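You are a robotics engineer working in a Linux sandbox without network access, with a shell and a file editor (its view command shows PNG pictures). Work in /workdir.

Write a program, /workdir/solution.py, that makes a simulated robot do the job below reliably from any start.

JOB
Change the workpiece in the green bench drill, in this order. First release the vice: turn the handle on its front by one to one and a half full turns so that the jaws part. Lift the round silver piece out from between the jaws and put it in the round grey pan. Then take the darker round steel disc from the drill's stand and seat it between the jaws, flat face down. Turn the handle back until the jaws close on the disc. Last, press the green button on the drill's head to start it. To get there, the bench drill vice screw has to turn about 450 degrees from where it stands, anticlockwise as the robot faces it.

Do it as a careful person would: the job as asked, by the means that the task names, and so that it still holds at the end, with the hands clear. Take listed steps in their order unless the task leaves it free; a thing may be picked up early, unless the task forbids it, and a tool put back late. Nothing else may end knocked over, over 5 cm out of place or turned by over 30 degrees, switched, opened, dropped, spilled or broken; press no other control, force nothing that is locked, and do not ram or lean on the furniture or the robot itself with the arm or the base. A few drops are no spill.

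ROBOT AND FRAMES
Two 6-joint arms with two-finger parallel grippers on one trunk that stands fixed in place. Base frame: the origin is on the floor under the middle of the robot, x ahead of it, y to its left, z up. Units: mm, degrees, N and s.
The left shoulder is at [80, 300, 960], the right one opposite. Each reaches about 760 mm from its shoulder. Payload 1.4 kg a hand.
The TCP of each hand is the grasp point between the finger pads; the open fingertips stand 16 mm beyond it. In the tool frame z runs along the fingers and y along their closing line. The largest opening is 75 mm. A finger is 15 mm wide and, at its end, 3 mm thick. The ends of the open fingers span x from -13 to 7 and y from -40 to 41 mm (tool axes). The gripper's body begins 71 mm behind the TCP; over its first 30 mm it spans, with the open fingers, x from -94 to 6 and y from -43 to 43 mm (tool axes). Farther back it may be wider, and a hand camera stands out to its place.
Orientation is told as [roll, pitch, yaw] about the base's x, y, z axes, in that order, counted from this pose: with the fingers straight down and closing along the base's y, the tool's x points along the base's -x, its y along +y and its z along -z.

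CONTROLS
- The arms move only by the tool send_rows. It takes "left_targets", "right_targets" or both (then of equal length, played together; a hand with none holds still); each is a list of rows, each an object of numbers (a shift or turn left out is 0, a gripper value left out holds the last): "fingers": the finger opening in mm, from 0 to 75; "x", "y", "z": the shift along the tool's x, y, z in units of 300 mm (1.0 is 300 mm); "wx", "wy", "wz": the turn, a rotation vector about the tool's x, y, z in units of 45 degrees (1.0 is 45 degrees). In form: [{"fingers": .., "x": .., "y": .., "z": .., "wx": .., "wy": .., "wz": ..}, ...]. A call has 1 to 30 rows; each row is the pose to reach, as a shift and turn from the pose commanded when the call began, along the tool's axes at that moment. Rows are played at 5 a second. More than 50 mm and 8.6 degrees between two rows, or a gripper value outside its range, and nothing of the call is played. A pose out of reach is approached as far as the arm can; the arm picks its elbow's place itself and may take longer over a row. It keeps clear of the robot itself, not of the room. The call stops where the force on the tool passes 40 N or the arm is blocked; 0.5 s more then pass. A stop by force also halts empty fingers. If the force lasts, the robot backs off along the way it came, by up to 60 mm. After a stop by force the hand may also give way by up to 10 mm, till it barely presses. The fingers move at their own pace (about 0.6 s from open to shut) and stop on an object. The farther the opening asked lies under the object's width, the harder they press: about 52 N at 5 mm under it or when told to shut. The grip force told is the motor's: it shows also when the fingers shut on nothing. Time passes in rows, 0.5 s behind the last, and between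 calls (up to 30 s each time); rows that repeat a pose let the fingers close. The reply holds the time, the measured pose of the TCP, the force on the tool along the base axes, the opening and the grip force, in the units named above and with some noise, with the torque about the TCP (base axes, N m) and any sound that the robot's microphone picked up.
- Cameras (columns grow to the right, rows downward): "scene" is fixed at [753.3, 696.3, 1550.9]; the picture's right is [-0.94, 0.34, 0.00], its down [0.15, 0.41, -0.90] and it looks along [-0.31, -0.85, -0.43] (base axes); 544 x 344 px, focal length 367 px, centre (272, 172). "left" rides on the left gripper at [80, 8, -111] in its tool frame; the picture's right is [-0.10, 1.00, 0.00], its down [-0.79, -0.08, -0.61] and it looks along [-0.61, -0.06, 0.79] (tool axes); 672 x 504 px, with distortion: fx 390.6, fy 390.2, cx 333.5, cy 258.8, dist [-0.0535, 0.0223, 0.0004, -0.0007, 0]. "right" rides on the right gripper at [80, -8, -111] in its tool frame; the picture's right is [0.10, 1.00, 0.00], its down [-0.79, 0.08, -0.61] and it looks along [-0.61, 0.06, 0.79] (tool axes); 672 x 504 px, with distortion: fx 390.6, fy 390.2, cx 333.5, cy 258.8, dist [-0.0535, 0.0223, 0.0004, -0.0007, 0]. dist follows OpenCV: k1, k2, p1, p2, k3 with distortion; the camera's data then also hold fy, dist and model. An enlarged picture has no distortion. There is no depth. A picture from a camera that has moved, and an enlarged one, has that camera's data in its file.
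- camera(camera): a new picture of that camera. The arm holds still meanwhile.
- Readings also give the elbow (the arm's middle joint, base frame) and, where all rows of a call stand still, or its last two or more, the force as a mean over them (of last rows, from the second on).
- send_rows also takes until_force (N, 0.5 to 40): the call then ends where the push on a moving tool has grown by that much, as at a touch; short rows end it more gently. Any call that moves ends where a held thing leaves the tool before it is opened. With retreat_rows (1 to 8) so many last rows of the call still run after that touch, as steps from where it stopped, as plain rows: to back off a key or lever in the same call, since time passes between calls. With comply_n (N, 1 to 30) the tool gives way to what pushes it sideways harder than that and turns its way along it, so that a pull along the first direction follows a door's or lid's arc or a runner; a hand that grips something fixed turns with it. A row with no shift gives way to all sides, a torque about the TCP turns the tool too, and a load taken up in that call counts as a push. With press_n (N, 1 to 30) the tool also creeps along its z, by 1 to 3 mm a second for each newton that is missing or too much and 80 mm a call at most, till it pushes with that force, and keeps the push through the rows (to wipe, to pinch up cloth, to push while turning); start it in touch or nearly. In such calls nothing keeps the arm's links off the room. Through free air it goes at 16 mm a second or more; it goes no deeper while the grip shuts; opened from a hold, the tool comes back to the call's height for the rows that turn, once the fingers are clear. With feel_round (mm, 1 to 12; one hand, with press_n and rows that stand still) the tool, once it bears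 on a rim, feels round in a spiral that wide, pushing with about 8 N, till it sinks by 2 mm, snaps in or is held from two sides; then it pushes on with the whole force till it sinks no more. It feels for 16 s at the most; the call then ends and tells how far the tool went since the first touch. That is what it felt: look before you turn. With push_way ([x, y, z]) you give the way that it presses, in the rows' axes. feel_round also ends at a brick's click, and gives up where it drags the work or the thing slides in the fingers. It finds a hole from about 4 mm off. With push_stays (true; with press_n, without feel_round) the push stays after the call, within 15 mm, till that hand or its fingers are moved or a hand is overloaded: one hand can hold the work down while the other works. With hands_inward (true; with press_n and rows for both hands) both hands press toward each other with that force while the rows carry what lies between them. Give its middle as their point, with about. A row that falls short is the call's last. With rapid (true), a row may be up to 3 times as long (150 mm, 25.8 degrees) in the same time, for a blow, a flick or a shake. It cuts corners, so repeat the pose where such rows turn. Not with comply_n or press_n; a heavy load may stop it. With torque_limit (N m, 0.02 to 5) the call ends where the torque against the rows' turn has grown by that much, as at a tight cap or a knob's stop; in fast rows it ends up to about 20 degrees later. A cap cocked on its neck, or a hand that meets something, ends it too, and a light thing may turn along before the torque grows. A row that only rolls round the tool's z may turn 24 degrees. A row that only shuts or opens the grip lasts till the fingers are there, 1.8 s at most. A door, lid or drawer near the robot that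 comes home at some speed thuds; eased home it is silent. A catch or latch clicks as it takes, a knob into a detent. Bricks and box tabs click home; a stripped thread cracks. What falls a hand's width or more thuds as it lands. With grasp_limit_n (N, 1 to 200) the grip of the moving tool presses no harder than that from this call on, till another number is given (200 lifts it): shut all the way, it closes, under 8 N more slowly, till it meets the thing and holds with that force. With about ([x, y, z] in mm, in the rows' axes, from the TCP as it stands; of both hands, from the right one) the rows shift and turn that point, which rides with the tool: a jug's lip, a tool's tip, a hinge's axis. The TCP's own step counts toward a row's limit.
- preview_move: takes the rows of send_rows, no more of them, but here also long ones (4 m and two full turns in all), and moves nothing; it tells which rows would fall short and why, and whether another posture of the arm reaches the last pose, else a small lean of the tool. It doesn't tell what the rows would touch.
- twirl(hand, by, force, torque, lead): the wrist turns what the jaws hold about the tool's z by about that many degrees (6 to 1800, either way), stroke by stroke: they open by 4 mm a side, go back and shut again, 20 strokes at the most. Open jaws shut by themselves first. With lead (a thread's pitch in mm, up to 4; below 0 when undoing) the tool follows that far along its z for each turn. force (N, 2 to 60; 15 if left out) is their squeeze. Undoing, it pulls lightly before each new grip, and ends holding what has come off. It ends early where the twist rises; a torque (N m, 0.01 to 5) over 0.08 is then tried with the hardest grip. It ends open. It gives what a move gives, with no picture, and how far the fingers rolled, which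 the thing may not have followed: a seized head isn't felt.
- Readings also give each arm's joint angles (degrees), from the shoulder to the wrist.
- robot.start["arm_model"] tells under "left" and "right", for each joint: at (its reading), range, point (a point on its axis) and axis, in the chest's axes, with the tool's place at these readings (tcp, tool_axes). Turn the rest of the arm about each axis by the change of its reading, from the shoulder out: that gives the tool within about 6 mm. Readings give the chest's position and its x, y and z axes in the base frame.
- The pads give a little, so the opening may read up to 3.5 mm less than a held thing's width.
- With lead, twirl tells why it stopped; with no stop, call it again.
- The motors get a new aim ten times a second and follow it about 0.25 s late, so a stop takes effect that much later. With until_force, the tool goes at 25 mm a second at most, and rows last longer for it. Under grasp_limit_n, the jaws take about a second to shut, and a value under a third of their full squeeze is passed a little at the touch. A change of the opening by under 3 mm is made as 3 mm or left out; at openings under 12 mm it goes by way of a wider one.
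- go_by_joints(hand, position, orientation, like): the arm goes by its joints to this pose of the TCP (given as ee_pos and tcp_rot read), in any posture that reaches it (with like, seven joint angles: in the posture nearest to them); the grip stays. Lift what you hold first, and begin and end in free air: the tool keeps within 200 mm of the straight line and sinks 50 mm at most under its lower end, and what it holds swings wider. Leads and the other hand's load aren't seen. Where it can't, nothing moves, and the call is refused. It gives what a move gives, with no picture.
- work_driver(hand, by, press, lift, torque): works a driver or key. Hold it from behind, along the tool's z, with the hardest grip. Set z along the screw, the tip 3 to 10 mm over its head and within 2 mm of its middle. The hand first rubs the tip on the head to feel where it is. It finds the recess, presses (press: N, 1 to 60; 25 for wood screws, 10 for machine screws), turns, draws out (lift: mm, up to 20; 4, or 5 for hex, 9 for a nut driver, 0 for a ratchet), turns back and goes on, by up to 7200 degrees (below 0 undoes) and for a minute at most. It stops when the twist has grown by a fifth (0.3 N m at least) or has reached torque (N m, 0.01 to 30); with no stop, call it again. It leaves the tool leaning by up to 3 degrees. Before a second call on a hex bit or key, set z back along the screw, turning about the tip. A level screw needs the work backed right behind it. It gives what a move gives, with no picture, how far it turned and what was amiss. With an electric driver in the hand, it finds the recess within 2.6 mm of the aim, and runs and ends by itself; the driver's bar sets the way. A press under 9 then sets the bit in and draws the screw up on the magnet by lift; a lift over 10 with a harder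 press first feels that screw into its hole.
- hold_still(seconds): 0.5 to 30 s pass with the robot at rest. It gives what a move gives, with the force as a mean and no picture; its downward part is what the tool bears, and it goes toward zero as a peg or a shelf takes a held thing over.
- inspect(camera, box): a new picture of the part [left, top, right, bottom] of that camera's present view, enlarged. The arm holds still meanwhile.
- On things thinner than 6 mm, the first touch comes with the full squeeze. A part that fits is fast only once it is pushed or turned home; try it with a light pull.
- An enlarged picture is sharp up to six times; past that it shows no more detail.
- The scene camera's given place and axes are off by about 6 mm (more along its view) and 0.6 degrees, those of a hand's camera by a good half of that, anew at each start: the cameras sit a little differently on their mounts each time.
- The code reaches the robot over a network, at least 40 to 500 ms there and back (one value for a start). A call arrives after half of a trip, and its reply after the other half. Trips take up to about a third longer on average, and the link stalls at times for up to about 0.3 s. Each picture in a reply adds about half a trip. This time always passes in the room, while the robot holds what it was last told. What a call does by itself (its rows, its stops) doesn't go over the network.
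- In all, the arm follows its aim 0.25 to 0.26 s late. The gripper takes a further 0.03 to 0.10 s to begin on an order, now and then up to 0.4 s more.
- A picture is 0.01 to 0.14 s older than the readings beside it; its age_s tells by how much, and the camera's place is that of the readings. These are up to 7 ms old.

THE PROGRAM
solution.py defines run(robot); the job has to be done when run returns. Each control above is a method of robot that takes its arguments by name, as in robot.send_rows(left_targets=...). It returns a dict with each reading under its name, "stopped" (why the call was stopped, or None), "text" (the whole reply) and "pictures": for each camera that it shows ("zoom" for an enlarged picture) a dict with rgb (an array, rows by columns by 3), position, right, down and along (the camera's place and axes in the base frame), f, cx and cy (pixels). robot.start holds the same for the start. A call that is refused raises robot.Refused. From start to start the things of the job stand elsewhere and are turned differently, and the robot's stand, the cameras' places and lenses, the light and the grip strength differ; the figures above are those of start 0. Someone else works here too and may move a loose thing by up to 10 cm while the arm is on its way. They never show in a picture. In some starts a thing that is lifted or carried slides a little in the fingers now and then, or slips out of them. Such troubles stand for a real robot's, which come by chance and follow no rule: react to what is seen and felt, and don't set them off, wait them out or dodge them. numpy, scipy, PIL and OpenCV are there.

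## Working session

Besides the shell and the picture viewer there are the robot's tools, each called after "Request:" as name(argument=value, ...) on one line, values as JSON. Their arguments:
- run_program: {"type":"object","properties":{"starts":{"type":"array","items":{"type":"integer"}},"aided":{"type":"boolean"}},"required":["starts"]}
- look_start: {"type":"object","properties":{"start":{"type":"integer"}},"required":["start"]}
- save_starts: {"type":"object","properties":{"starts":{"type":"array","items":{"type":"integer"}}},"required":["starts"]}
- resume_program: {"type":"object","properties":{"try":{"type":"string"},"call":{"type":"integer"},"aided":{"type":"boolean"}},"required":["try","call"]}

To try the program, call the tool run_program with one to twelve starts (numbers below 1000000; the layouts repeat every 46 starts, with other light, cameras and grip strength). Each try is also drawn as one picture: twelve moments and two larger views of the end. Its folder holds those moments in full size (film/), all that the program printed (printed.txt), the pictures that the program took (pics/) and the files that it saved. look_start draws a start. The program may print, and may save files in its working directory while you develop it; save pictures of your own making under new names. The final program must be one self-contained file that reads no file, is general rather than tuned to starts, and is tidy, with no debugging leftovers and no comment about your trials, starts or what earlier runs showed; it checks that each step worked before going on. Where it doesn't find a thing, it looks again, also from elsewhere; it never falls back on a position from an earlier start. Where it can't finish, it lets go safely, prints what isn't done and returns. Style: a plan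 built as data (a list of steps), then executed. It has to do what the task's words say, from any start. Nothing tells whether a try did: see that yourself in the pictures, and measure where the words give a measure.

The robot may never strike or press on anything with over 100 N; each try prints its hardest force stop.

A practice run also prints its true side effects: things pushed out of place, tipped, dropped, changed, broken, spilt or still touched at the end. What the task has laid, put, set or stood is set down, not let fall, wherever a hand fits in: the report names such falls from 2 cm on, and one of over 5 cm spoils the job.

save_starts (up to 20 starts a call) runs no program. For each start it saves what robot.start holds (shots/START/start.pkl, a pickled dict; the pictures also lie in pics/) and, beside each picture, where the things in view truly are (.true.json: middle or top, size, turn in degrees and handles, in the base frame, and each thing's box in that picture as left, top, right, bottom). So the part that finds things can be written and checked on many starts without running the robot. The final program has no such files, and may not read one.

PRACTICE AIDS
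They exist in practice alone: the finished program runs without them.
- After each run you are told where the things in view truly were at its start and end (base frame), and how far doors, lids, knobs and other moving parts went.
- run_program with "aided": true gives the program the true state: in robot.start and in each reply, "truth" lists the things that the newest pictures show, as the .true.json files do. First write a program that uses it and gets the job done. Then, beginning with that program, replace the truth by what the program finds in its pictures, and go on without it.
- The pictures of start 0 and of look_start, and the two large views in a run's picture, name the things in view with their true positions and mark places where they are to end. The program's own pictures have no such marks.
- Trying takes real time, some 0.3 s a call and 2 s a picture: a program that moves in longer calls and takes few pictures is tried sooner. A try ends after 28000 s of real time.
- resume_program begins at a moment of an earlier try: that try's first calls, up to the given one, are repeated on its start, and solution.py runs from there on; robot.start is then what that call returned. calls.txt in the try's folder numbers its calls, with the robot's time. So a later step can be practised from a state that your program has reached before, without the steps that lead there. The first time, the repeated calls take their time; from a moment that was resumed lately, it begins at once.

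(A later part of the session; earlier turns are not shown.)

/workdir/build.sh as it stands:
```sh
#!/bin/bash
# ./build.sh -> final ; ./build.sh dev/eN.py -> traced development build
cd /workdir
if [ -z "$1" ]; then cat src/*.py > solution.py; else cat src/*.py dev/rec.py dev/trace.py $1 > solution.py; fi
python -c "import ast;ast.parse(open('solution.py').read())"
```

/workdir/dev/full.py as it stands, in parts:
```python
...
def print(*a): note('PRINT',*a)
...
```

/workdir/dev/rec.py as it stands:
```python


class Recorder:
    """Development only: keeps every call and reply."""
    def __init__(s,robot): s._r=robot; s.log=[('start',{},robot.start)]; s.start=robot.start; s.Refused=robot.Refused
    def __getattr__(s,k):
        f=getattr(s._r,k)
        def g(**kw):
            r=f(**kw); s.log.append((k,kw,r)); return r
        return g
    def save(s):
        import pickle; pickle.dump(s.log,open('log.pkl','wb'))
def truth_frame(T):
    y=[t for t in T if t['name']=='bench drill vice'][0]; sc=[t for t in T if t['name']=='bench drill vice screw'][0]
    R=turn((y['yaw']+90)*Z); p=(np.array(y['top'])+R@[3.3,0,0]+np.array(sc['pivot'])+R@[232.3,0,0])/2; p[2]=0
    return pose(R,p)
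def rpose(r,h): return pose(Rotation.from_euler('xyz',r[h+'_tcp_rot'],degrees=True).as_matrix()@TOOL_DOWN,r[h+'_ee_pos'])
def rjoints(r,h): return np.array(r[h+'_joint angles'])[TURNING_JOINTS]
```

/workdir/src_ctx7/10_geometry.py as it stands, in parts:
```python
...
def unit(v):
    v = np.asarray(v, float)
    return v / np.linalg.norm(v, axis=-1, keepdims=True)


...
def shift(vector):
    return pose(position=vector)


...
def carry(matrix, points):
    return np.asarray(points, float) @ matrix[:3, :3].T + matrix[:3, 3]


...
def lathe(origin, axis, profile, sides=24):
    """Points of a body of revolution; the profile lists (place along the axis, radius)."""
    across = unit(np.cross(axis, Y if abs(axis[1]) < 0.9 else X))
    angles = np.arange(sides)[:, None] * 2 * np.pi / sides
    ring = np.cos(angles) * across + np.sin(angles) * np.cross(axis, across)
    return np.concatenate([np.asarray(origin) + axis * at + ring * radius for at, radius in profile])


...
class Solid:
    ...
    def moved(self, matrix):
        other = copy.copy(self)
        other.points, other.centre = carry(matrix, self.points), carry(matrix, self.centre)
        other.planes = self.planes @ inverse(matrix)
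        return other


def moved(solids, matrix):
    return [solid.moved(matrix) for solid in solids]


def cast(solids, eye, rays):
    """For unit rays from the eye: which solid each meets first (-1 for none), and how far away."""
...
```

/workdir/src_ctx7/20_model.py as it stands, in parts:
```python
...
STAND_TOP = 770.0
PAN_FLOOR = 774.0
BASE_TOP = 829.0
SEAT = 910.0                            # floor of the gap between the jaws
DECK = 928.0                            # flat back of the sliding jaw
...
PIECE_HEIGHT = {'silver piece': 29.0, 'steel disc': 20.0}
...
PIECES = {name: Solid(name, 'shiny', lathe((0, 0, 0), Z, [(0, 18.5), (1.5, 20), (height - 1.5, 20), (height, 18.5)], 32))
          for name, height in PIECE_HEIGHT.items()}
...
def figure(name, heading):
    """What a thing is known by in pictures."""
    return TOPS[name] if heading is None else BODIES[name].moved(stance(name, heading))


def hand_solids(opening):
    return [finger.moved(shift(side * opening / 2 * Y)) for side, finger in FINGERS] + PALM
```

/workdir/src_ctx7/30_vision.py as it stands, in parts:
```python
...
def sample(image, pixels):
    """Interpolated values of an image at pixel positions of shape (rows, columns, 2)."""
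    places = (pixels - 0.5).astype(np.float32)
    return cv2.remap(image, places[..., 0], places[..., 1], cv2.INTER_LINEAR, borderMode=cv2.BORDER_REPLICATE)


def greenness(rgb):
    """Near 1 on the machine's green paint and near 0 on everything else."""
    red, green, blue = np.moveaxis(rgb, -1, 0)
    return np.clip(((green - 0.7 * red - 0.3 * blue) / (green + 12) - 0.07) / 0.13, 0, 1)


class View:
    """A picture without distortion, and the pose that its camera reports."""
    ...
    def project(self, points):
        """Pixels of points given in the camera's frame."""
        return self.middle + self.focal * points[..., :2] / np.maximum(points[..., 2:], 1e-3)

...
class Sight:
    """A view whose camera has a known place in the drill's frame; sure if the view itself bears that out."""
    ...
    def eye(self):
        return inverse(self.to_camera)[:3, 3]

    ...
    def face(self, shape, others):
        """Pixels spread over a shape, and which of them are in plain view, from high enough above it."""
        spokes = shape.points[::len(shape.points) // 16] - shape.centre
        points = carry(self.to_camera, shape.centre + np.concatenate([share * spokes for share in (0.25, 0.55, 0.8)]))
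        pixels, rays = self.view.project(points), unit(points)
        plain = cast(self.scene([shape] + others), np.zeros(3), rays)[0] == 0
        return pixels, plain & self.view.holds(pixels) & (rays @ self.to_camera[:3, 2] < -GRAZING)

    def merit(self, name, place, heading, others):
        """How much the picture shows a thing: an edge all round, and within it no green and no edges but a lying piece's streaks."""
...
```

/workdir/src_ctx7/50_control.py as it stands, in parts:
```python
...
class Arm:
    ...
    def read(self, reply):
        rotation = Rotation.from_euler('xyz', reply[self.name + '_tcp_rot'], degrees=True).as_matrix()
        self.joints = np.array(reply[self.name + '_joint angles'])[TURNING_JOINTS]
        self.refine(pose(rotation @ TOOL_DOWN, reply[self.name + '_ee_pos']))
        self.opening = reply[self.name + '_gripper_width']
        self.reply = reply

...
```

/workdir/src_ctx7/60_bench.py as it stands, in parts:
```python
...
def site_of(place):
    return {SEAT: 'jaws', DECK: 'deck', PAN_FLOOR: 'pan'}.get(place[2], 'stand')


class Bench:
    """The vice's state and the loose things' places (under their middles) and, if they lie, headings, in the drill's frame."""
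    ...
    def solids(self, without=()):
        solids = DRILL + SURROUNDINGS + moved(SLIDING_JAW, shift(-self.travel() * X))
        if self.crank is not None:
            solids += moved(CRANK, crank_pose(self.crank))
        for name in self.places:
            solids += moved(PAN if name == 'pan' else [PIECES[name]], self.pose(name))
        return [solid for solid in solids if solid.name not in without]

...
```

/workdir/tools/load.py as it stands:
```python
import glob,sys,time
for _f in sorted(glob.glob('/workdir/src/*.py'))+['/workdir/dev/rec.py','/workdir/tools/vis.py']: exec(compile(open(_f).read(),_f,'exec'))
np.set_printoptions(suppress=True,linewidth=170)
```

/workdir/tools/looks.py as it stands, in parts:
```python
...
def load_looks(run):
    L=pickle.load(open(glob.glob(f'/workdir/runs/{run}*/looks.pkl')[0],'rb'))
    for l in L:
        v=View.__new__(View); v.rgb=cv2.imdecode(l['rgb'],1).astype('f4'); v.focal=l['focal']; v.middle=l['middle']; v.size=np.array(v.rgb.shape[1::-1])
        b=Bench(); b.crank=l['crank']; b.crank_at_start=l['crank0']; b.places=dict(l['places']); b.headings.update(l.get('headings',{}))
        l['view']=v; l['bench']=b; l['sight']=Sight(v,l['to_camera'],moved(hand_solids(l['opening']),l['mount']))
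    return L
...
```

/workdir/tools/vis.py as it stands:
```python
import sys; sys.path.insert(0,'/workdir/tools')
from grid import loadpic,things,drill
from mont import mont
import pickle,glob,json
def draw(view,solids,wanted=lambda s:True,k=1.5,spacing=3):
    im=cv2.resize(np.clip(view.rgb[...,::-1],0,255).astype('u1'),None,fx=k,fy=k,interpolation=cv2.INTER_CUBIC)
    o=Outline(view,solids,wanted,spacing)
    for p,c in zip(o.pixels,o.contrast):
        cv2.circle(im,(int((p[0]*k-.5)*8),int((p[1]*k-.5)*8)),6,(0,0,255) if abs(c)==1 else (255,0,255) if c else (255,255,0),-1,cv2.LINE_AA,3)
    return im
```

```bash
cd /workdir && sed -n 301,610p src/80_skills.py; cat src/90_plan.py
```

```text
        self.reach(arm, way_in(grip, bench.places[name], *route)[0], width + PLAY)
        self.recognise(self.look(arm), name)
        waiting, over, there = way_in(grip, bench.places[name], *route)
        arm.settle(waiting, ROUGHLY)
        self.way_out = [over, waiting]
        arm.glide([over], STEADY)
        self.look(arm)
        arm.settle(over, (2.0, 2.0, 6.0))
        arm.glide([there], STEADY)
        arm.settle(there, CLOSELY)
        if site_of(bench.places[name]) == 'jaws':
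            arm.slide((JAW_TOP - 9 - tip_height(arm.tool())) * Z)
        self.sideways, self.fumbles = bench.headings[name] is not None, 0
        if not -5 < arm.fingers(0.0) - width < 3 + 4 * self.sideways:
            raise Setback(f'the fingers missed the {name}')
        piece = inverse(arm.tool()) @ shift(bench.places.pop(name)) @ squared(name, route[0], width, self.sideways)
        self.grip = inverse(shift(-carry(piece, PIECES[name].centre) * Y) @ piece)
        arm.held, arm.weight = PIECES[name].moved(inverse(self.grip)), PIECE_WEIGHT[name]
        arm.glide([shift(SKIM * Z) @ over], GENTLE)
        arm.settle(shift(SKIM * Z) @ over, (4.0, 4.0, 5.0))
        self.way_out = [waiting]

    def examine(self, arm):
        """Look, and see if the piece has slid down in the fingers, by a little or nearly out of them."""
        sight, held, down = self.look(arm), arm.held, -arm.tool()[2, :3]
        sliding, depth = np.r_[3.5 * down, 0, 0, 0], (FINGERTIP @ down).max() - (held.points @ down).min()
        spread = np.diag(np.square([0.9, 0.7, 0.9, 0.7, 2.0, 0.7])) + np.outer(sliding, sliding)
        motions = [(0.25, np.eye(4))]
        for drawback, slid in ((0, 0), (0.05, max(0, depth - 6))):
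            centre = shift(held.centre + slid * down)
            fit = lock_on(sight.view, [held.moved(arm.mount @ shift(slid * down))], sight.blockers,
                          lambda solid: solid.name == held.name, spread, self.random, arm.mount @ centre)
            if -4 < slid + fit.values[:3] @ down < depth + 2:
                motions.append((fit.support - drawback, centre @ nudge(fit.values) @ shift(-held.centre)))
        self.grip = self.grip @ inverse(best(motions)[1])
        arm.held = PIECES[held.name].moved(inverse(self.grip))
        return sight

    def passable(self, arm, corners, wary=False):
        """Tells if the tool, with what it holds, can go straight from each of the poses to the next; if wary, with more room."""
        poses = [step for pair in zip(corners, corners[1:]) for step in between(*pair, 12, 5)]
        postures = arm.postures(poses, spare=2)
        if not postures or min(map(arm.leeway, postures)) < 2:
            return False
        room, things = self.gauge(arm, None, arm.opening), self.obstacles(arm)
        load = arm.held and load_spheres(arm.held.name, self.grip)
        needed = min(9, room(postures[0]) - 1, max(1, room(postures[-1]) - 1))
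        for number, joints in enumerate(postures):
            extra = wary * min(number, len(postures) - 1 - number)
            if arm.held and things.clearance(arm.spheres(joints, load)[:len(load)]) < min(7 + extra, 11):
                return False
            if room(joints) < min(needed + 2 * extra, 17):
                return False
        return True

    def detours(self, arm, start, end, top):
        """Ways for the laden tool that change height at some other place, where a fall would do clearly less harm; best first."""
        (low, high), foot = sorted((start, end), key=lambda tool: tool[2, 3]), inverse(self.grip)[:3, 3]
        bottom = low[2, 3] + max(0, RIMS[PAN_FLOOR] + 14 - carry(low, foot)[2])
        things, hand = self.obstacles(arm), arm.hand()

        def harm(corners):
            feet = [carry(corner, foot) for corner in corners]
            return self.bench.hazards(np.concatenate([np.linspace(*pair, round(np.linalg.norm(pair[1] - pair[0]) / 10), False)
                                                      for pair in zip(feet, feet[1:])])).sum()

        ways, direct = [], harm([low, at_height(low, top), at_height(high, top)])
        for offset in grid(np.arange(-210, 211, 30), np.arange(-210, 211, 30), [0]):
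            shaft = [shift(offset) @ at_height(low, height) for height in (bottom, top)]
            postures = arm.postures(shaft, spare=5)
            if postures and all(things.clearance(arm.spheres(joints, hand), 20) > 16 for joints in postures):
                corners = [low, at_height(low, bottom), *shaft, at_height(high, top), high]
                ways.append((harm(corners), corners if low is start else corners[::-1]))
        return [corners for risk, corners in sorted(ways, key=lambda way: way[0]) if risk < 0.8 * direct]

    def convey(self, arm, ends):
        """Carry the piece upright and no higher than need be to the first of the ends that can be reached so,
        or else by any free way to the last. Tells to which."""
        self.active = arm
        for backing in (False, True):
            if backing:
                self.back_out()
            start = arm.chain(arm.goal)[0]
            for end in ends:
                top = max(start[2, 3], end[2, 3] + SKIM)
                direct = [start, at_height(start, top), at_height(end, top), end]
                detours = self.detours(arm, start, end, top) if abs(start[2, 3] - end[2, 3]) > 70 else []
                for corners in detours + [direct]:
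                    if self.passable(arm, corners, corners is not direct):
                        self.way_out = []
                        for corner in corners:
                            if len(between(arm.chain(arm.goal)[0], corner, 1, 1)) > 1:
                                arm.glide([corner], LADEN)
                        return end
        self.reach(arm, ends[-1])
        return ends[-1]

    def put(self, arm, spots):
        """Stand the piece in the hand at one of the spots, and let go."""
        bench, name = self.bench, arm.held.name
        azimuth = angle_about(Z, X, (arm.tool() @ inverse(self.grip))[:3, 0])
        _, spot, route = self.choose(((merit - abs(wrap(route[0] - azimuth)) / 12, arm, spot, route)
                                      for merit, _, spot, route in self.placings(arm, name, self.grip, spots)),
                                     f'the {name} cannot be put down')
        (waiting, over, _), site = way_in(self.grip, spot, *route), site_of(spot)
        if self.convey(arm, [shift(SLIDE * Z) @ waiting if site == 'pan' else over, waiting]) is not over:
            sight = self.examine(arm)
            if site == 'pan':
                pan = bench.places['pan']
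                self.recognise(sight, 'pan')
                spot = spot + bench.places['pan'] - pan
            waiting, over, _ = way_in(self.grip, spot, *route)
            arm.settle(waiting, ROUGHLY)
            self.way_out = [waiting]
            arm.glide([over], STEADY)
        self.way_out = [over, waiting]
        self.examine(arm)
        there = pose(turn(route[0] * Z), spot) @ self.grip
        ready = shift(((JAW_TOP - SEAT) * (site == 'jaws') + 7) * Z) @ there
        arm.glide([ready], GENTLE)
        arm.settle(ready, (2.5, 2.5, 3.5))
        if site == 'jaws':
            self.look(arm)
            arm.settle(ready, (1.0, 2.5, 3.5))
        lowest = JAW_TOP if site == 'jaws' else tip_height(there)
        arm.slide((lowest - 3 - tip_height(arm.tool())) * Z)
        arm.weight = 0.0
        arm.slide(-5 * Z)
        if tip_height(arm.tool()) > lowest + (5 if site == 'jaws' else 12):
            arm.weight = PIECE_WEIGHT[name]
            raise Setback(f'the {name} does not go down')
        arm.fingers(arm.opening + 3.3 if site == 'jaws' else OPEN_FOR_PIECE)
        arm.held, self.fallen = None, False
        bench.note(name, spot)
        self.back_out()

    def leanings(self, arm, name, grip):
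        """Options (merit, arm, poses, spot) for leaning a piece on the open stand so that it settles on its face."""
        room, spots = self.gauge(arm, name, OPEN_FOR_PIECE), list(self.open_spots(name))
        piece = PIECES[name].moved(inverse(grip))
        for azimuth, tilt, roll in grid(np.arange(-165, 181, 15), (45, 52, 30, 10), (90, -90, 0, 45, -45, 135, -135)):
            axes = tool_axes(azimuth, tilt, roll)
            upright = abs(axes[2] @ grip[2, :3])
            for drawback, spot in spots if upright > 0.7 else ():
                poses = way_past(piece, pose(axes, spot - axes @ piece.centre))
                postures = arm.postures(poses, spare=5)
                merit = postures and min(min(room(joints), 2 * arm.leeway(joints)) for joints in postures)
                if postures and merit > 0:
                    yield merit - drawback + 20 * upright, arm, poses, spot

    def rescues(self, name):
        """Options (merit, arm, grip, route, width) for taking a piece that lies, by its faces or by its rim."""
        place, heading = self.bench.places[name], self.bench.headings[name]
        ways = (PIECE_HEIGHT[name], 90), (DIAMETER, 0)
        for arm, (width, quarter), tilt in itertools.product(self.arms, ways, (0, 15, 30, 42, 52, 62, 75)):
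            grip = piece_grip(tilt, 14, 9.0)
            sides = [(abs(skew) / 3, heading + quarter + half + skew) for half, skew in grid((0, 180), (0, -10, 10, -20, 20))]
            take = best(self.approaches(arm, name, grip, place, sides, width + PLAY))
            if take and any(self.leanings(arm, name, inverse(squared(name, 0, width, True)) @ grip)):
                yield take[0], arm, grip, take[3], width

    def lean(self, arm):
        """Lean the piece in the hand on the stand, and draw the fingers out so that it settles on its face."""
        name = arm.held.name
        _, (waiting, there, out, clear), spot = self.choose(self.leanings(arm, name, self.grip), f'the {name} cannot be put down')
        self.convey(arm, [waiting])
        self.look(arm)
        self.way_out = [waiting]
        ready = shift((SLIDE + 10) * Z) @ there
        arm.glide([ready], STEADY)
        arm.settle(ready, ROUGHLY)
        arm.weight = 0.0
        arm.slide(-(SLIDE + 11) * Z)
        if tip_height(arm.tool()) > tip_height(there) + 6:
            arm.relax()
        arm.fingers(arm.opening + 14)
        arm.held = None
        self.bench.note(name, spot)
        arm.glide([out], GENTLE)
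        self.way_out = [clear]
        self.back_out()

    def advance(self, name, site):
        """Make one move that brings a piece nearer to a site. Tells if there was one."""
        bench = self.bench
        place, lying, spots = bench.places[name], bench.headings[name] is not None, bench.spots(site)
        options = list(self.rescues(name) if lying else self.transfers(name, place, spots))
        if not options and not lying:
            spots = self.stages(name, bench.spots('deck'), spots)
            options = list(self.transfers(name, place, spots))
        pushes = []
        if site_of(place) == 'stand' and not lying and top_merit(options) < FAIR:
            others = [(drawback + np.linalg.norm(spot - place) / 30, spot) for drawback, spot in self.open_spots(name)]
            spots = spots + self.stages(name, others, spots, FAIR + 5)
            options = list(self.transfers(name, place, spots))
            if top_merit(options) < FAIR:
                pushes = self.useful_pushes(name, spots, top_merit(options) + 5 - 3 * self.setbacks)
        if pushes:
            self.push(name, *self.choose(pushes))
        elif options:
            arm, *grasp = self.choose(options)
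            self.pick(arm, name, *grasp)
            if lying:
                self.lean(arm)
            else:
                self.put(arm, spots)
        return bool(pushes or options)

    def bring(self, name, site):
        """Bring a piece to a site. The jaws are reached with a level hand and the stand with a steep one,
        so on the way the piece is stood on the vice's back and taken anew.
        One that has fallen into the pan is, if the fingers fit in, lifted and set down properly."""
        bench = self.bench
        for arm in self.arms:
            if arm.held:
                self.put_somewhere(arm, site)
        for _ in range(8):
            if name not in bench.places or site == 'pan' and site_of(bench.places[name]) == 'deck':
                self.locate('pan')
            self.locate(name)
            arrived = site_of(bench.places[name]) == site
            if arrived and bench.headings[name] is None and (site == 'jaws' or not self.fallen):
                return
            if arrived and self.setbacks > 4 or not self.advance(name, site):
                if arrived:
                    return
                raise Setback(f'the {name} is out of reach')
        raise Setback(f'the {name} does not stay where it is put')

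    def put_somewhere(self, arm, site):
        """Put the piece in the hand down: at a site, else on the vice's back, or if that keeps failing on the open stand."""
        self.fumbles += 1
        if not self.sideways and self.fumbles < 3:
            if site == 'pan':
                self.locate('pan')
            for spots in map(self.bench.spots, (site, 'deck')):
                if any(self.placings(arm, arm.held.name, self.grip, spots)):
                    return self.put(arm, spots)
        self.lean(arm)

    def presses(self, arm):
        """Options (merit, arm, tool) with the shut fingertips on the start button."""
        obstacles, hand = self.obstacles(arm), hand_spheres(0.0, arm.camera)
        for azimuth, tilt, roll in grid((0, -15, 15, -30, 30), (90, 100, 110, 120), (0, -45, 45)):
            axes = tool_axes(azimuth, tilt, roll)
            tool = pose(axes, BUTTON - axes @ FINGERTIP.mean(0))
            postures = arm.postures([shift(along * X) @ tool for along in (-75, -15, 6)], spare=2)
            room = postures and obstacles.clearance(arm.spheres(postures[1], hand))
            if postures and room > 8:
                lamp = carry(inverse(shift(-75 * X) @ tool), lathe(LAMP, X, [(0, 12)], 8))
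                hidden = np.mean(cast(hand_solids(0.0), arm.camera, unit(lamp - arm.camera))[0] >= 0)
                yield min(room, 12) + min(arm.leeway(postures[2]), 36) / 2 + 60 * axes[0, 2] - abs(roll) / 20 - 60 * hidden, arm, tool

    def running(self, sight):
        """Tells if the pilot lamp on the drill's head shines."""
        pixels = sight.view.project(carry(sight.to_camera, lathe(LAMP, X, [(0, 1.0), (0, 2.5), (0, 4.0)], 8)))
        return np.mean(sample(sight.view.rgb, pixels[None]).min(2) > 170) > 0.3

    def press_start(self):
        """Press the green button until it clicks, and see that the lamp is on."""
        arm, tool = self.choose((option for arm in self.arms for option in self.presses(arm)), 'the start button is out of reach')
        waiting = shift(-75 * X) @ tool
        self.reach(arm, waiting, 0.0)
        if self.running(self.look(arm)):
            return
        arm.settle(waiting, ROUGHLY)
        self.way_out = [waiting]
        arm.glide([shift(-14 * X) @ tool], STEADY)
        self.look(arm)
        arm.settle(shift(-8 * X) @ tool, (3.0, 2.0, 2.5))
        arm.glide([shift(2 * X) @ tool], GENTLE)
        for force in range(2, 32, 2):
            astray = np.abs(arm.tool()[:3, 3] - tool[:3, 3]).max() > 11
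            if astray or 'click' in str(arm.reply.get('heard')):
                break
            arm.follow([arm.goal], push=force * X)
        self.back_out()
        if not self.running(self.look(arm)):
            raise Setback('the drill has not started')

    def recover(self):
        """After a setback: let go of anything but a piece that is safely held, and get back into the open."""
        arm = self.active
        if arm is None:
            return
        arm.send([{}])
        if arm.held and arm.opening < (15 if self.sideways else 30):
            arm.held, arm.weight, self.fallen, self.lost_at = None, 0.0, True, arm.tool()[:3, 3]
            away = shift(6 * Z) @ drawn_back(arm.tool(), 60)
            self.way_out = self.way_out or [away] * self.passable(arm, [arm.tool(), away])
        if not arm.held and np.linalg.norm(carry(arm.tool(), PEG_IN_HAND) - HUB) < 65:
            self.way_out = []
            self.leave_crank(arm)
        elif not arm.held and self.way_out and arm.opening < OPEN_FOR_PIECE - 3 and arm.tool()[2, 3] < BUTTON[2] - 100:
            arm.fingers(OPEN_FOR_PIECE)
        self.back_out()

    def give_up(self):
        """Put down what the hand holds, and draw the arms back."""
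        for arm in self.arms:
            if arm.held:
                self.put_somewhere(arm, 'deck')
        self.rest()


# ---------------------------------------------------------------- the plan

ATTEMPTS = 9
PLAN = [
    ('find the drill and the things around it', Worker.survey, ()),
    ('release the vice', Worker.open_vice, (425, 475)),
    ('put the silver piece in the pan', Worker.bring, ('silver piece', 'pan')),
    ('seat the steel disc between the jaws', Worker.bring, ('steel disc', 'jaws')),
    ('close the jaws on the disc', Worker.close_vice, ()),
    ('start the drill', Worker.press_start, ()),
    ('draw the hands back', Worker.rest, ()),
]


def attempt(worker, step, arguments):
    """Try a step until it has worked. Tells if it did."""
    worker.setbacks = 0
    for _ in range(ATTEMPTS):
        try:
            if worker.setbacks:
                worker.recover()
            step(worker, *arguments)
            return True
        except Setback as setback:
            print('setback:', setback)
            worker.setbacks += 1
    return False


def run(robot):
    worker = Worker(robot)
    for number, (what, step, arguments) in enumerate(PLAN):
        if not attempt(worker, step, arguments):
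            worker.setbacks = 0
            attempt(worker, Worker.give_up, ())
            print('not done:', '; '.join(entry[0] for entry in PLAN[number:]))
            return
        print('done:', what)
```

```bash
cd /workdir && cp -r src src_ctx8 && cat tools/looks.py tools/sub.py && ls dev tools runs | head -300 | tr '\n' ' ' && cat dev/full.py dev/trace.py
```

```text
exec(open('/workdir/tools/load.py').read())
def load_looks(run):
    L=pickle.load(open(glob.glob(f'/workdir/runs/{run}*/looks.pkl')[0],'rb'))
    for l in L:
        v=View.__new__(View); v.rgb=cv2.imdecode(l['rgb'],1).astype('f4'); v.focal=l['focal']; v.middle=l['middle']; v.size=np.array(v.rgb.shape[1::-1])
        b=Bench(); b.crank=l['crank']; b.crank_at_start=l['crank0']; b.places=dict(l['places']); b.headings.update(l.get('headings',{}))
        l['view']=v; l['bench']=b; l['sight']=Sight(v,l['to_camera'],moved(hand_solids(l['opening']),l['mount']))
    return L
def show(l,k=1.,over=True,truth=False,box=None):
    b=l['bench']; S=b.solids()
    if truth:
        S=b.solids(without=set(TOPS))+[TOPS[n].moved(shift(t[0])) for n,t in l['truth'].items() if t is not None]
    S=l['sight'].scene(S)
    if l['held']: S=S+[Solid(l['held'][0],'shiny',l['held'][1]).moved(l['mount'])]
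    im=draw(l['view'],S,(lambda s:s.name not in('stand','feed lever','motor','post','palm')) if over else (lambda s:False),k,5)
    return im if box is None else im[int(box[1]*k):int(box[3]*k),int(box[0]*k):int(box[2]*k)]
if __name__=='__main__' and len(sys.argv)>2 and sys.argv[0].endswith('looks.py'):
    L=load_looks(sys.argv[1]); a=sys.argv[2:]; flags=[x for x in a if x.startswith('-')]; idx=[int(x) for x in a if not x.startswith('-')]
    k=1. if len(idx)<=4 else .7
    mont([show(L[i],k,'-n' not in flags,'-t' in flags) for i in idx],'/workdir/v/a.png',2 if len(idx)<=4 else 3,1,idx)
def sub(p,a,b,n=1):
    p='/workdir/'+p; s=open(p).read(); assert s.count(a)==n,(p,a,s.count(a)); open(p,'w').write(s.replace(a,b))
def between(p,a,z,b):
    p='/workdir/'+p; s=open(p).read(); i=s.index(a); j=len(s) if z is None else s.index(z,i); open(p,'w').write(s[:i]+b+s[j:])
dev: base.py cal1.py cal2.py cal3.py cal4.py cal5.py cal6.py drop.py e1.py e2.py e3.py e4.py e5.py err1.py err2.py fake.py fric.py fric2.py fric3.py fric4.py full.py fumble.py lay.py mock.py mock2.py mock3.py model0.py plan1.py plan10.py plan11.py plan12.py plan13.py plan14.py plan2.py plan3.py plan4.py plan5.py plan6.py plan7.py plan8.py plan9.py rec.py t_crop.py t_exam.py t_exam2.py t_face.py t_feat.py t_feat2.py t_lie.py t_piece.py t_scene.py t_search.py trace.py  runs: 002_start1 005_start0 005_start31 005_start33 006_start0 007_start7 008_start1 008_start12 008_start27 008_start30 008_start39 009_start0 009_start8 010_start0 011_start0 012_start0 013_start0 013_start8 014_start0 014_start8 015_start0 015_start8 016_start0 016_start19 016_start33 016_start8 017_start0 017_start19 017_start8 018_start1 018_start13 018_start14 018_start17 018_start19 018_start21 018_start28 018_start31 018_start34 018_start39 018_start5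 018_start7 019_start10 019_start12 019_start16 019_start17 019_start2 019_start22 019_start3 019_start31 019_start39 019_start4 019_start6 019_start9 020_start49 020_start50 020_start52 020_start55 020_start56 020_start58 020_start62 020_start63 020_start65 020_start68 020_start77 020_start85 021_start111 021_start46 021_start47 021_start48 021_start51 021_start53 021_start54 021_start59 021_start67 021_start74 021_start76 021_start79 022_start103 022_start107 022_start110 022_start112 022_start115 022_start116 022_start117 022_start118 022_start121 022_start124 022_start127 022_start128 023_start100 023_start120 023_start129 023_start130 023_start132 023_start133 023_start134 023_start135 023_start136 023_start137 023_start97 023_start99 024_start129 024_start19 024_start21 024_start46 024_start48 024_start50 024_start58 024_start74 024_start97 024_start99 025_start138 025_start140 025_start145 025_start155 025_start157 025_start159 027_start111 027_start154 027_start155 027_start157 027_start163 027_start164 027_start168 027_start169 027_start177 027_start178 027_start183 027_start97  tools: carry.py evid.py falls.py feas.py grid.py load.py looks.py mont.py mover.py plot.py sl.sh slides.py sub.py sum.sh tab.py vis.py _print=print
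def print(*a): note('PRINT',*a)
run=traced(run)


# ---- development only: traces of calls with the truth beside them
import pickle, time, functools
np.set_printoptions(suppress=True, linewidth=170, precision=1)
class Tr:
    lines=[]; moves=[]; truth=None; looks=[]; t0=time.time(); n=0; depth=0
def note(*a):
    Tr.lines.append(f'[{Tr.n}] '+' '.join(str(round(float(x),2)) if isinstance(x,(float,np.floating)) else str(x) for x in a))
class Spy:
    def __init__(s,robot):
        s._r=robot; s.start=robot.start; s.Refused=robot.Refused; s.log=[]; Tr.truth={}; s.take(robot.start)
        Tr.D=truth_frame(robot.start['truth']) if robot.start.get('truth') else None
    def take(s,r):
        for t in r.get('truth') or []:
            if 'centre' in t: Tr.truth[t['name']]=t
    def __getattr__(s,k):
        f=getattr(s._r,k)
        def g(**kw):
            r=f(**kw); Tr.n+=1; s.take(r); s.log.append((k,kw,{a:b for a,b in r.items() if a not in('pictures',)}))
            extra=[l for l in r['text'].split('\n') if l and not l.startswith(('stops so far','t:','left_','right_','chest','left joints','right joints'))] if k=='send_rows' else []
            if extra or r['stopped']: note('   TEXT',extra,r['stopped'])
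            return r
        return g
def tplace(name):
    t=Tr.truth.get({'silver piece':'aluminium billet','steel disc':'steel billet','pan':'drip pan'}[name])
    if t is None or Tr.D is None: return None
    p=carry(inverse(Tr.D),t['centre']); p[2]=t['foot_top_z'][0]; return p,t['tilt']
def tcrank():
    t=Tr.truth.get('bench drill vice screw'); return None if t is None else round(469.4-t['now'],1)
def hook(cls,name,after):
    f=getattr(cls,name)
    @functools.wraps(f)
    def g(*a,**k):
        r=f(*a,**k); after(r,*a,**k); return r
    setattr(cls,name,g)
_pc=lock_on
def lock_on(view,solids,blockers,wanted,*a):
    fit=_pc(view,solids,blockers,wanted,*a); Tr.fit=fit
    if wanted is not is_matched: note('in hand',fit.support,fit.count,fit.values)
    return fit
def _look(r,arm,solids,blockers):
    f=Tr.fit; note(f'look#{len(Tr.looks)}',arm.name,'sup',f.support,f.count,'nudge',f.values,'tool',arm.tool()[:3,3])
    Tr.looks.append(dict(rgb=r.view.rgb.astype('u1'),focal=r.view.focal,middle=r.view.middle,to_camera=r.to_camera,mount=arm.mount,opening=arm.opening,crank=Tr.w.bench.crank,crank0=Tr.w.bench.crank_at_start,
        places=dict(Tr.w.bench.places),headings=dict(Tr.w.bench.headings),held=None if arm.held is None else (arm.held.name,arm.held.points),arm=arm.name,n=Tr.n,truth={k:tplace(k) for k in TOPS},tcrank=tcrank(),tool=arm.tool()))
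hook(Arm,'look',_look)
hook(Arm,'fingers',lambda r,arm,o:note('fingers',o,'->',r,'tool',arm.tool()[:3,3],'F',arm.force()))
hook(Arm,'settle',lambda r,arm,t,tol:note('settle',arm.tool()[:3,3]-t[:3,3]))
def _follow(r,arm,p,*a,**k):
    Tr.moves.append(dict(n=Tr.n,arm=arm.name,rows=len(p),dq=arm.joints-arm.goal,lead=arm.lead.copy(),bias=arm.bias.copy(),weight=arm.weight,q=arm.joints.copy(),aim=arm.aim.copy(),sag=arm.sag(arm.joints),opening=arm.opening,fine=bool(a)))
hook(Arm,'follow',_follow)
hook(Arm,'follow',lambda r,arm,p,*a,**k:note('  follow',len(p),'miss',arm.tool()[:3,3]-arm.chain(arm.goal)[0][:3,3],'dq',arm.joints-arm.goal,'F',arm.force(),*(('crank',Tr.w.crank_in_hand(arm),tcrank()) if 10<arm.opening<22 else (arm.opening,tplace(arm.held.name),'believed',carry(arm.tool()@inverse(Tr.w.grip),(0,0,0))) if arm.held else ())))
hook(Bench,'measure_crank',lambda r,b,s,w:note('crank',b.crank,'true',tcrank(),r and (round(r.support,2),r.count,r.values)))
hook(Bench,'search',lambda r,b,s,name,*a,**k:note('search',name,[(round(float(m),2),p.round(1).tolist(),h and round(h)) for m,p,h in r[:2]],'true',tplace(name)))
hook(Cell,'choose',lambda r,c,o,*t:note('choose',r[0].name,*[np.round(x,1) if isinstance(x,(float,np.ndarray)) and np.size(x)<7 else type(x).__name__ for x in r[1:]]))
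hook(Cell,'evidence',lambda r,c,s,name,f:note('evidence',len(s),r.merit,r.place,r.heading))
hook(Cell,'locate',lambda r,c,name:note('located',name,c.bench.places[name],c.bench.headings[name],'true',tplace(name)))
hook(Worker,'push',lambda r,w,name,arm,poses,end:note('pushed',name,'to',end,'true',tplace(name)))
hook(Cell,'__init__',lambda r,c,robot:setattr(Tr,'w',c))
def traced(body):
    def run(robot):
        spy=Spy(robot)
        try: body(spy)
        except Exception:
            import traceback; note(traceback.format_exc()); print(traceback.format_exc()[-400:])
        finally:
            [note('errors',a.name,a.errors.round(2).tolist()) for a in Tr.w.arms]; note('real time',time.time()-Tr.t0,'cpu',time.process_time())
            open('trace.txt','w').write('\n'.join(Tr.lines)+'\n'); pickle.dump(spy.log,open('log.pkl','wb'))
            for l in Tr.looks: l['rgb']=cv2.imencode('.jpg',l['rgb'],[1,97])[1]
            pickle.dump(Tr.looks,open('looks.pkl','wb')); pickle.dump(Tr.moves,open('moves.pkl','wb'))
    return run
```

```bash
cd /workdir && cat tools/load.py && cat > dev/t_green.py <<'E'
import sys
sys.argv[0]='x'
exec(open('/workdir/tools/looks.py').read())
rows=[]
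for d in sorted(glob.glob('/workdir/runs/02[2-7]_start*')):
    run=d.split('/')[-1]
    try: L=load_looks(run+'/../'+run) if False else None
    except: pass
    try: Ls=pickle.load(open(d+'/looks.pkl','rb'))
    except: continue
    for i,l in enumerate(Ls):
        v=View.__new__(View); v.rgb=cv2.imdecode(l['rgb'],1).astype('f4'); v.focal=l['focal']; v.middle=l['middle']; v.size=np.array(v.rgb.shape[1::-1])
        b=Bench(); b.crank=l['crank']; b.crank_at_start=l['crank0']; b.places=dict(l['places']); b.headings.update(l.get('headings',{}))
        s=Sight(v,l['to_camera'],moved(hand_solids(l['opening']),l['mount']))
        for name in PIECES:
            t=l['truth'].get(name)
            if t is None or l['held'] or t[1]>3 or name in l['places']: continue
            place=t[0].copy(); place[2]=min((STAND_TOP,PAN_FLOOR,BASE_TOP,SEAT,DECK),key=lambda z:abs(z-place[2]))
            others=b.solids(without={name})
            shape=figure(name,None)
            px,plain=s.face(shape.moved(shift(place)),others)
            if plain.mean()<0.6: continue
            fit=s.fit(lambda values:[shape.moved(shift(place+(*values,0)))],others,[3,3],(6,4,3))
            place=place+(*fit.values,0)
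            px,plain=s.face(shape.moved(shift(place)),others)
            if plain.mean()<0.5: continue
            c=sample(v.rgb,px[None,plain])[0]
            g=greenness(c).mean()
            ring=v.project(carry(s.to_camera,lathe(place,Z,[(PIECE_HEIGHT[name],34)],24)))
            cr=sample(v.rgb,ring[None])[0]
            m=s.merit(name,place,None,others)
            rows.append((run,i,name,site_of(place),m,g,c.mean(0),np.median(cr,0)))
pickle.dump(rows,open('/workdir/v/green.pkl','wb'))
print(len(rows))
for r in rows:
    if r[5]>0.3: print(r[0],r[1],r[2],r[3],'m %.2f g %.2f'%r[4:6],r[6].round(),r[7].round())
E
export OMP_NUM_THREADS=1; ./build.sh dev/full.py; time python3 dev/t_green.py | tail -70; cat v/mc1.txt | tail -30; pgrep -fa plan10
```

```text
import glob,sys,time
for _f in sorted(glob.glob('/workdir/src/*.py'))+['/workdir/dev/rec.py','/workdir/tools/vis.py']: exec(compile(open(_f).read(),_f,'exec'))
np.set_printoptions(suppress=True,linewidth=170)
377
022_start112 22 steel disc stand m 0.02 g 0.96 [40. 50. 22.] [44. 63. 19.]
022_start115 22 steel disc stand m 0.30 g 0.43 [37. 40. 25.] [ 80. 109.  41.]
022_start121 26 steel disc stand m 0.48 g 0.32 [57. 59. 38.] [106. 136.  60.]
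022_start128 23 steel disc stand m 0.44 g 0.34 [73. 76. 50.] [100. 128.  56.]
023_start120 20 steel disc stand m 0.36 g 0.43 [55. 59. 39.] [ 92. 124.  48.]
023_start134 20 steel disc stand m 0.12 g 0.83 [47. 58. 42.] [ 74. 112.  50.]
023_start134 24 steel disc deck m 0.22 g 0.54 [111. 117.  72.] [104. 151.  72.]
023_start99 26 steel disc stand m 0.37 g 0.46 [57. 62. 42.] [ 87. 124.  49.]
023_start99 28 steel disc stand m 0.02 g 0.98 [56. 70. 36.] [ 80. 114.  45.]
023_start99 30 steel disc stand m 0.34 g 0.51 [56. 62. 42.] [ 88. 125.  50.]
023_start99 32 steel disc stand m 0.02 g 0.98 [62. 78. 40.] [ 90. 126.  51.]
023_start99 34 steel disc stand m 0.02 g 0.97 [57. 75. 38.] [ 85. 119.  46.]
024_start50 26 steel disc stand m 0.43 g 0.42 [65. 68. 42.] [100. 130.  54.]
024_start74 20 steel disc stand m 0.32 g 0.54 [49. 53. 32.] [ 80. 107.  38.]
024_start74 22 steel disc stand m 0.20 g 0.69 [46. 51. 29.] [ 78. 104.  38.]
024_start99 22 steel disc stand m 0.03 g 0.96 [64. 79. 42.] [ 92. 128.  52.]
025_start140 38 steel disc stand m 0.06 g 0.91 [61. 70. 36.] [ 94. 123.  44.]
025_start145 24 steel disc stand m 0.37 g 0.40 [50. 53. 35.] [ 76. 107.  41.]
027_start155 2 steel disc stand m 0.05 g 0.92 [55. 65. 34.] [69. 90. 38.]
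027_start155 3 steel disc stand m 0.25 g 0.60 [33. 38. 20.] [55. 77. 28.]
027_start155 23 steel disc stand m 0.02 g 0.96 [51. 63. 30.] [64. 86. 33.]
027_start168 30 steel disc stand m 0.00 g 1.00 [49. 66. 27.] [59. 82. 30.]
027_start168 31 steel disc stand m 0.12 g 0.31 [80. 84. 60.] [51. 73. 23.]
027_start168 32 steel disc stand m 0.04 g 0.93 [43. 54. 26.] [62. 86. 31.]
027_start169 26 steel disc stand m 0.01 g 0.99 [48. 63. 26.] [61. 81. 29.]
027_start169 29 steel disc stand m 0.09 g 0.82 [55. 63. 32.] [64. 83. 32.]
027_start169 34 steel disc stand m 0.00 g 1.00 [55. 76. 27.] [64. 88. 30.]
027_start169 36 steel disc stand m 0.11 g 0.73 [51. 57. 31.] [66. 91. 28.]
027_start169 41 steel disc stand m 0.03 g 0.58 [ 97. 105.  69.] [42. 49. 20.]
027_start169 43 steel disc stand m 0.10 g 0.80 [52. 59. 30.] [63. 81. 31.]
0 {'silve': 0, 'steel': 0} of 3 104 s
1 {'silve': 0, 'steel': 0} of 3 183 s
2 {'silve': 0, 'steel': 0} of 3 361 s
3 {'silve': 0, 'steel': 0} of 3 213 s
5 {'silve': 0, 'steel': 0} of 3 424 s
6 {'silve': 0, 'steel': 0} of 3 87 s
8 {'silve': 0, 'steel': 0} of 3 225 s
9 {'silve': 0, 'steel': 0} of 3 106 s
10 {'silve': 0, 'steel': 0} of 3 120 s
real	0m42.082s
user	0m37.606s
sys	0m3.300s
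```

```bash
cd /workdir && python3 - <<'E'
s=open('dev/t_green.py').read()
s=s.replace("""            rows.append((run,i,name,site_of(place),m,g,c.mean(0),np.median(cr,0)))""","""            top=place+shape.centre
            ray=unit(top-s.eye())*(1,1,-1)
            sh=[]
            for w in (0.05,0.15,0.3):
                rays=unit(lathe(ray,ray,[(0,w/2),(0,w)],8))
                idx=cast(others,top,rays)[0]
                sh.append(np.mean([k>=0 and others[k].finish=='green' for k in idx]))
            rows.append((run,i,name,site_of(place),m,g,c.mean(0),np.median(cr,0),np.array(sh)))""")
s=s.replace("""    if r[5]>0.3: print(r[0],r[1],r[2],r[3],'m %.2f g %.2f'%r[4:6],r[6].round(),r[7].round())""","""    if r[5]>0.3 or r[8].max()>0.3: print(r[0],r[1],r[2],r[3],'m %.2f g %.2f'%r[4:6],r[6].round(),r[7].round(),r[8].round(2))""")
open('dev/t_green.py','w').write(s)
E
export OMP_NUM_THREADS=1; time python3 dev/t_green.py | tail -90
```

```text
025_start140 23 silver piece pan m 0.76 g 0.00 [178. 175. 146.] [92. 95. 75.] [0.12 0.44 0.69]
025_start140 28 steel disc stand m 0.67 g 0.03 [62. 61. 44.] [121. 158.  62.] [0.   0.19 0.5 ]
025_start140 32 steel disc deck m 0.64 g 0.00 [253. 253. 249.] [159. 165.  97.] [0.88 0.44 0.19]
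025_start140 36 steel disc stand m 0.68 g 0.03 [71. 70. 53.] [121. 154.  66.] [0.   0.25 0.44]
025_start140 38 steel disc stand m 0.06 g 0.91 [61. 70. 36.] [ 94. 123.  44.] [1.   0.94 0.81]
025_start140 43 steel disc deck m 0.63 g 0.00 [253. 253. 252.] [165. 177. 105.] [0.5  0.38 0.19]
025_start145 9 silver piece jaws m 0.72 g 0.00 [253. 245. 215.] [159. 176. 102.] [0.12 0.44 0.38]
025_start145 21 silver piece pan m 0.72 g 0.00 [153. 144. 116.] [84. 82. 63.] [1.   0.88 0.88]
025_start145 22 steel disc stand m 0.39 g 0.00 [90. 89. 72.] [ 90. 125.  51.] [0.   0.12 0.31]
025_start145 24 steel disc stand m 0.37 g 0.40 [50. 53. 35.] [ 76. 107.  41.] [0.   0.5  0.69]
025_start145 28 steel disc stand m 0.65 g 0.07 [54. 54. 39.] [ 92. 122.  51.] [0.   0.19 0.44]
025_start145 36 steel disc stand m 0.61 g 0.00 [79. 72. 51.] [121. 149.  54.] [0.   0.44 0.69]
025_start145 40 steel disc deck m 0.67 g 0.00 [252. 250. 220.] [133. 123.  75.] [0.5  0.38 0.19]
025_start145 45 steel disc jaws m 0.62 g 0.00 [239. 218. 183.] [107. 103.  72.] [0.12 0.44 0.38]
025_start157 11 silver piece jaws m 0.79 g 0.00 [205. 191. 163.] [119. 130.  74.] [0.12 0.38 0.38]
025_start157 12 silver piece jaws m 0.78 g 0.00 [218. 202. 174.] [126. 135.  72.] [0.12 0.38 0.38]
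025_start157 13 silver piece jaws m 0.77 g 0.00 [210. 195. 167.] [121. 130.  73.] [0.12 0.38 0.38]
025_start157 14 silver piece jaws m 0.77 g 0.00 [221. 205. 176.] [126. 137.  77.] [0.12 0.38 0.38]
025_start157 15 silver piece jaws m 0.78 g 0.00 [203. 189. 161.] [118. 128.  71.] [0.12 0.38 0.38]
025_start157 16 silver piece jaws m 0.77 g 0.00 [214. 199. 171.] [122. 134.  76.] [0.12 0.38 0.38]
025_start157 17 silver piece jaws m 0.74 g 0.00 [220. 204. 175.] [127. 138.  78.] [0.12 0.38 0.38]
025_start157 18 silver piece jaws m 0.77 g 0.00 [210. 195. 167.] [119. 130.  72.] [0.12 0.38 0.38]
025_start157 19 silver piece jaws m 0.74 g 0.00 [207. 192. 164.] [119. 128.  71.] [0.12 0.38 0.38]
025_start159 9 silver piece jaws m 0.80 g 0.00 [231. 235. 212.] [139. 158. 102.] [0.12 0.38 0.38]
025_start159 15 silver piece stand m 0.84 g 0.00 [160. 163. 141.] [ 95. 127.  49.] [1.   0.94 0.62]
025_start159 22 steel disc stand m 0.78 g 0.02 [69. 69. 49.] [103. 136.  55.] [0.31 0.25 0.25]
025_start159 34 steel disc stand m 0.66 g 0.11 [62. 65. 49.] [105. 141.  62.] [0.06 0.31 0.38]
025_start159 43 steel disc jaws m 0.72 g 0.00 [238. 238. 205.] [104. 102.  84.] [0.38 0.5  0.38]
027_start111 10 silver piece jaws m 0.76 g 0.00 [238. 227. 199.] [142. 159.  94.] [0.12 0.44 0.38]
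027_start111 15 silver piece deck m 0.81 g 0.00 [205. 193. 165.] [113. 102.  61.] [0.12 0.38 0.25]
027_start111 20 silver piece pan m 0.73 g 0.00 [146. 140. 125.] [60. 60. 46.] [1.   1.   0.94]
027_start111 25 steel disc deck m 0.62 g 0.00 [223. 212. 188.] [111.  95.  57.] [0.31 0.38 0.19]
027_start111 30 steel disc jaws m 0.68 g 0.00 [216. 201. 169.] [90. 91. 59.] [0.12 0.38 0.38]
027_start154 10 silver piece jaws m 0.74 g 0.00 [229. 226. 205.] [139. 159. 100.] [0.12 0.44 0.38]
027_start154 15 silver piece deck m 0.75 g 0.00 [221. 218. 195.] [110. 112.  71.] [0.81 0.38 0.19]
027_start154 20 silver piece pan m 0.75 g 0.00 [143. 144. 122.] [89. 93. 76.] [1.   1.   0.88]
027_start154 25 steel disc deck m 0.66 g 0.00 [252. 251. 227.] [139. 139.  85.] [0.88 0.44 0.19]
027_start154 30 steel disc jaws m 0.63 g 0.00 [250. 248. 218.] [116. 124.  85.] [0.12 0.44 0.38]
027_start155 2 steel disc stand m 0.05 g 0.92 [55. 65. 34.] [69. 90. 38.] [1.   1.   0.81]
027_start155 3 steel disc stand m 0.25 g 0.60 [33. 38. 20.] [55. 77. 28.] [1. 1. 1.]
027_start155 23 steel disc stand m 0.02 g 0.96 [51. 63. 30.] [64. 86. 33.] [1.   1.   0.94]
027_start157 10 silver piece jaws m 0.78 g 0.00 [220. 205. 177.] [128. 141.  78.] [0.12 0.38 0.38]
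027_start157 15 silver piece deck m 0.80 g 0.00 [201. 185. 155.] [109.  96.  54.] [0.38 0.38 0.19]
027_start157 20 silver piece pan m 0.77 g 0.00 [153. 144. 124.] [60. 59. 43.] [1.   1.   0.94]
027_start157 25 steel disc deck m 0.63 g 0.00 [218. 203. 177.] [124. 122.  64.] [0.44 0.38 0.19]
027_start157 30 steel disc jaws m 0.71 g 0.00 [211. 193. 160.] [90. 83. 60.] [0.12 0.44 0.38]
027_start163 10 silver piece jaws m 0.72 g 0.00 [236. 248. 233.] [143. 177. 113.] [0.12 0.44 0.38]
027_start163 15 silver piece deck m 0.78 g 0.00 [228. 239. 221.] [116. 125.  74.] [0.56 0.38 0.19]
027_start163 20 silver piece pan m 0.69 g 0.00 [176. 186. 173.] [ 91. 102.  84.] [1.   0.69 0.56]
027_start163 25 steel disc deck m 0.69 g 0.00 [253. 254. 252.] [148. 165. 103.] [0.88 0.38 0.19]
027_start163 30 steel disc jaws m 0.63 g 0.00 [225. 234. 211.] [101. 115.  83.] [0.38 0.5  0.38]
027_start164 10 silver piece jaws m 0.78 g 0.00 [251. 245. 219.] [151. 168.  99.] [0.12 0.44 0.38]
027_start164 15 silver piece deck m 0.79 g 0.00 [209. 199. 174.] [113. 104.  64.] [0.31 0.44 0.25]
027_start164 20 silver piece pan m 0.76 g 0.00 [150. 146. 119.] [90. 90. 71.] [1.   0.88 0.62]
027_start164 21 steel disc stand m 0.68 g 0.08 [64. 63. 44.] [110. 142.  57.] [0.69 0.62 0.38]
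027_start164 25 steel disc deck m 0.64 g 0.00 [240. 230. 205.] [130. 144.  80.] [0.62 0.38 0.19]
027_start164 30 steel disc jaws m 0.69 g 0.00 [220. 208. 177.] [96. 90. 69.] [0.31 0.5  0.38]
027_start168 19 silver piece stand m 0.80 g 0.00 [161. 164. 144.] [ 95. 127.  49.] [0.94 0.5  0.25]
027_start168 30 steel disc stand m 0.00 g 1.00 [49. 66. 27.] [59. 82. 30.] [1.   0.94 0.88]
027_start168 31 steel disc stand m 0.12 g 0.31 [80. 84. 60.] [51. 73. 23.] [0.38 0.25 0.44]
027_start168 32 steel disc stand m 0.04 g 0.93 [43. 54. 26.] [62. 86. 31.] [1. 1. 1.]
027_start168 33 steel disc stand m 0.54 g 0.14 [28. 28. 18.] [79. 98. 56.] [1.   1.   0.88]
027_start169 26 steel disc stand m 0.01 g 0.99 [48. 63. 26.] [61. 81. 29.] [0.88 0.88 0.81]
027_start169 28 steel disc stand m 0.24 g 0.28 [55. 57. 38.] [61. 86. 25.] [0.   0.31 0.44]
027_start169 29 steel disc stand m 0.09 g 0.82 [55. 63. 32.] [64. 83. 32.] [1.   0.88 0.69]
027_start169 30 steel disc stand m 0.44 g 0.19 [55. 56. 37.] [67. 91. 31.] [0.   0.19 0.44]
027_start169 33 steel disc stand m 0.37 g 0.17 [60. 60. 43.] [64. 90. 27.] [0.31 0.38 0.31]
027_start169 34 steel disc stand m 0.00 g 1.00 [55. 76. 27.] [64. 88. 30.] [1. 1. 1.]
027_start169 36 steel disc stand m 0.11 g 0.73 [51. 57. 31.] [66. 91. 28.] [0.88 0.44 0.38]
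027_start169 37 steel disc stand m 0.17 g 0.18 [78. 77. 58.] [60. 83. 24.] [0.5  0.38 0.25]
027_start169 41 steel disc stand m 0.03 g 0.58 [ 97. 105.  69.] [42. 49. 20.] [0.94 0.81 0.88]
027_start169 43 steel disc stand m 0.10 g 0.80 [52. 59. 30.] [63. 81. 31.] [1.   0.88 0.69]
027_start169 44 steel disc stand m 0.32 g 0.28 [57. 59. 40.] [63. 88. 26.] [0.25 0.31 0.31]
027_start177 21 silver piece pan m 0.81 g 0.00 [238. 241. 239.] [75. 80. 66.] [1.   0.81 0.56]
027_start178 10 silver piece jaws m 0.78 g 0.00 [250. 246. 219.] [151. 176. 103.] [0.12 0.44 0.38]
027_start178 15 silver piece deck m 0.82 g 0.00 [217. 210. 183.] [111. 114.  65.] [0.5  0.38 0.19]
027_start178 20 silver piece pan m 0.76 g 0.00 [141. 140. 114.] [85. 89. 69.] [0.19 0.44 0.62]
027_start178 21 steel disc stand m 0.54 g 0.00 [110. 103.  82.] [137. 167.  80.] [0.   0.12 0.31]
027_start178 25 steel disc deck m 0.64 g 0.00 [241. 232. 200.] [131. 146.  81.] [0.88 0.44 0.12]
027_start178 30 steel disc jaws m 0.70 g 0.00 [237. 226. 193.] [97. 98. 73.] [0.25 0.5  0.38]
027_start183 9 silver piece jaws m 0.72 g 0.00 [219. 215. 196.] [130. 149.  94.] [0.12 0.44 0.38]
027_start183 14 silver piece deck m 0.74 g 0.00 [225. 220. 197.] [115. 111.  69.] [0.38 0.38 0.19]
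027_start183 18 silver piece deck m 0.67 g 0.00 [224. 220. 198.] [114. 114.  65.] [0.62 0.38 0.19]
027_start183 23 silver piece pan m 0.67 g 0.00 [148. 148. 130.] [81. 85. 66.] [1.   0.94 0.75]
027_start183 28 steel disc deck m 0.67 g 0.00 [248. 245. 230.] [128. 136.  75.] [0.62 0.38 0.19]
027_start183 33 steel disc jaws m 0.63 g 0.00 [232. 227. 203.] [103. 105.  75.] [0.12 0.44 0.38]
027_start97 11 silver piece jaws m 0.78 g 0.00 [250. 250. 226.] [149. 170. 106.] [0.19 0.5  0.38]
027_start97 21 silver piece pan m 0.73 g 0.00 [192. 195. 176.] [89. 95. 76.] [1. 1. 1.]
027_start97 24 steel disc stand m 0.72 g 0.06 [63. 62. 43.] [101. 134.  52.] [0.19 0.31 0.25]
027_start97 33 steel disc jaws m 0.64 g 0.00 [244. 242. 206.] [111. 109.  81.] [0.38 0.5  0.38]
real	0m38.493s
user	0m34.964s
sys	0m2.879s
```

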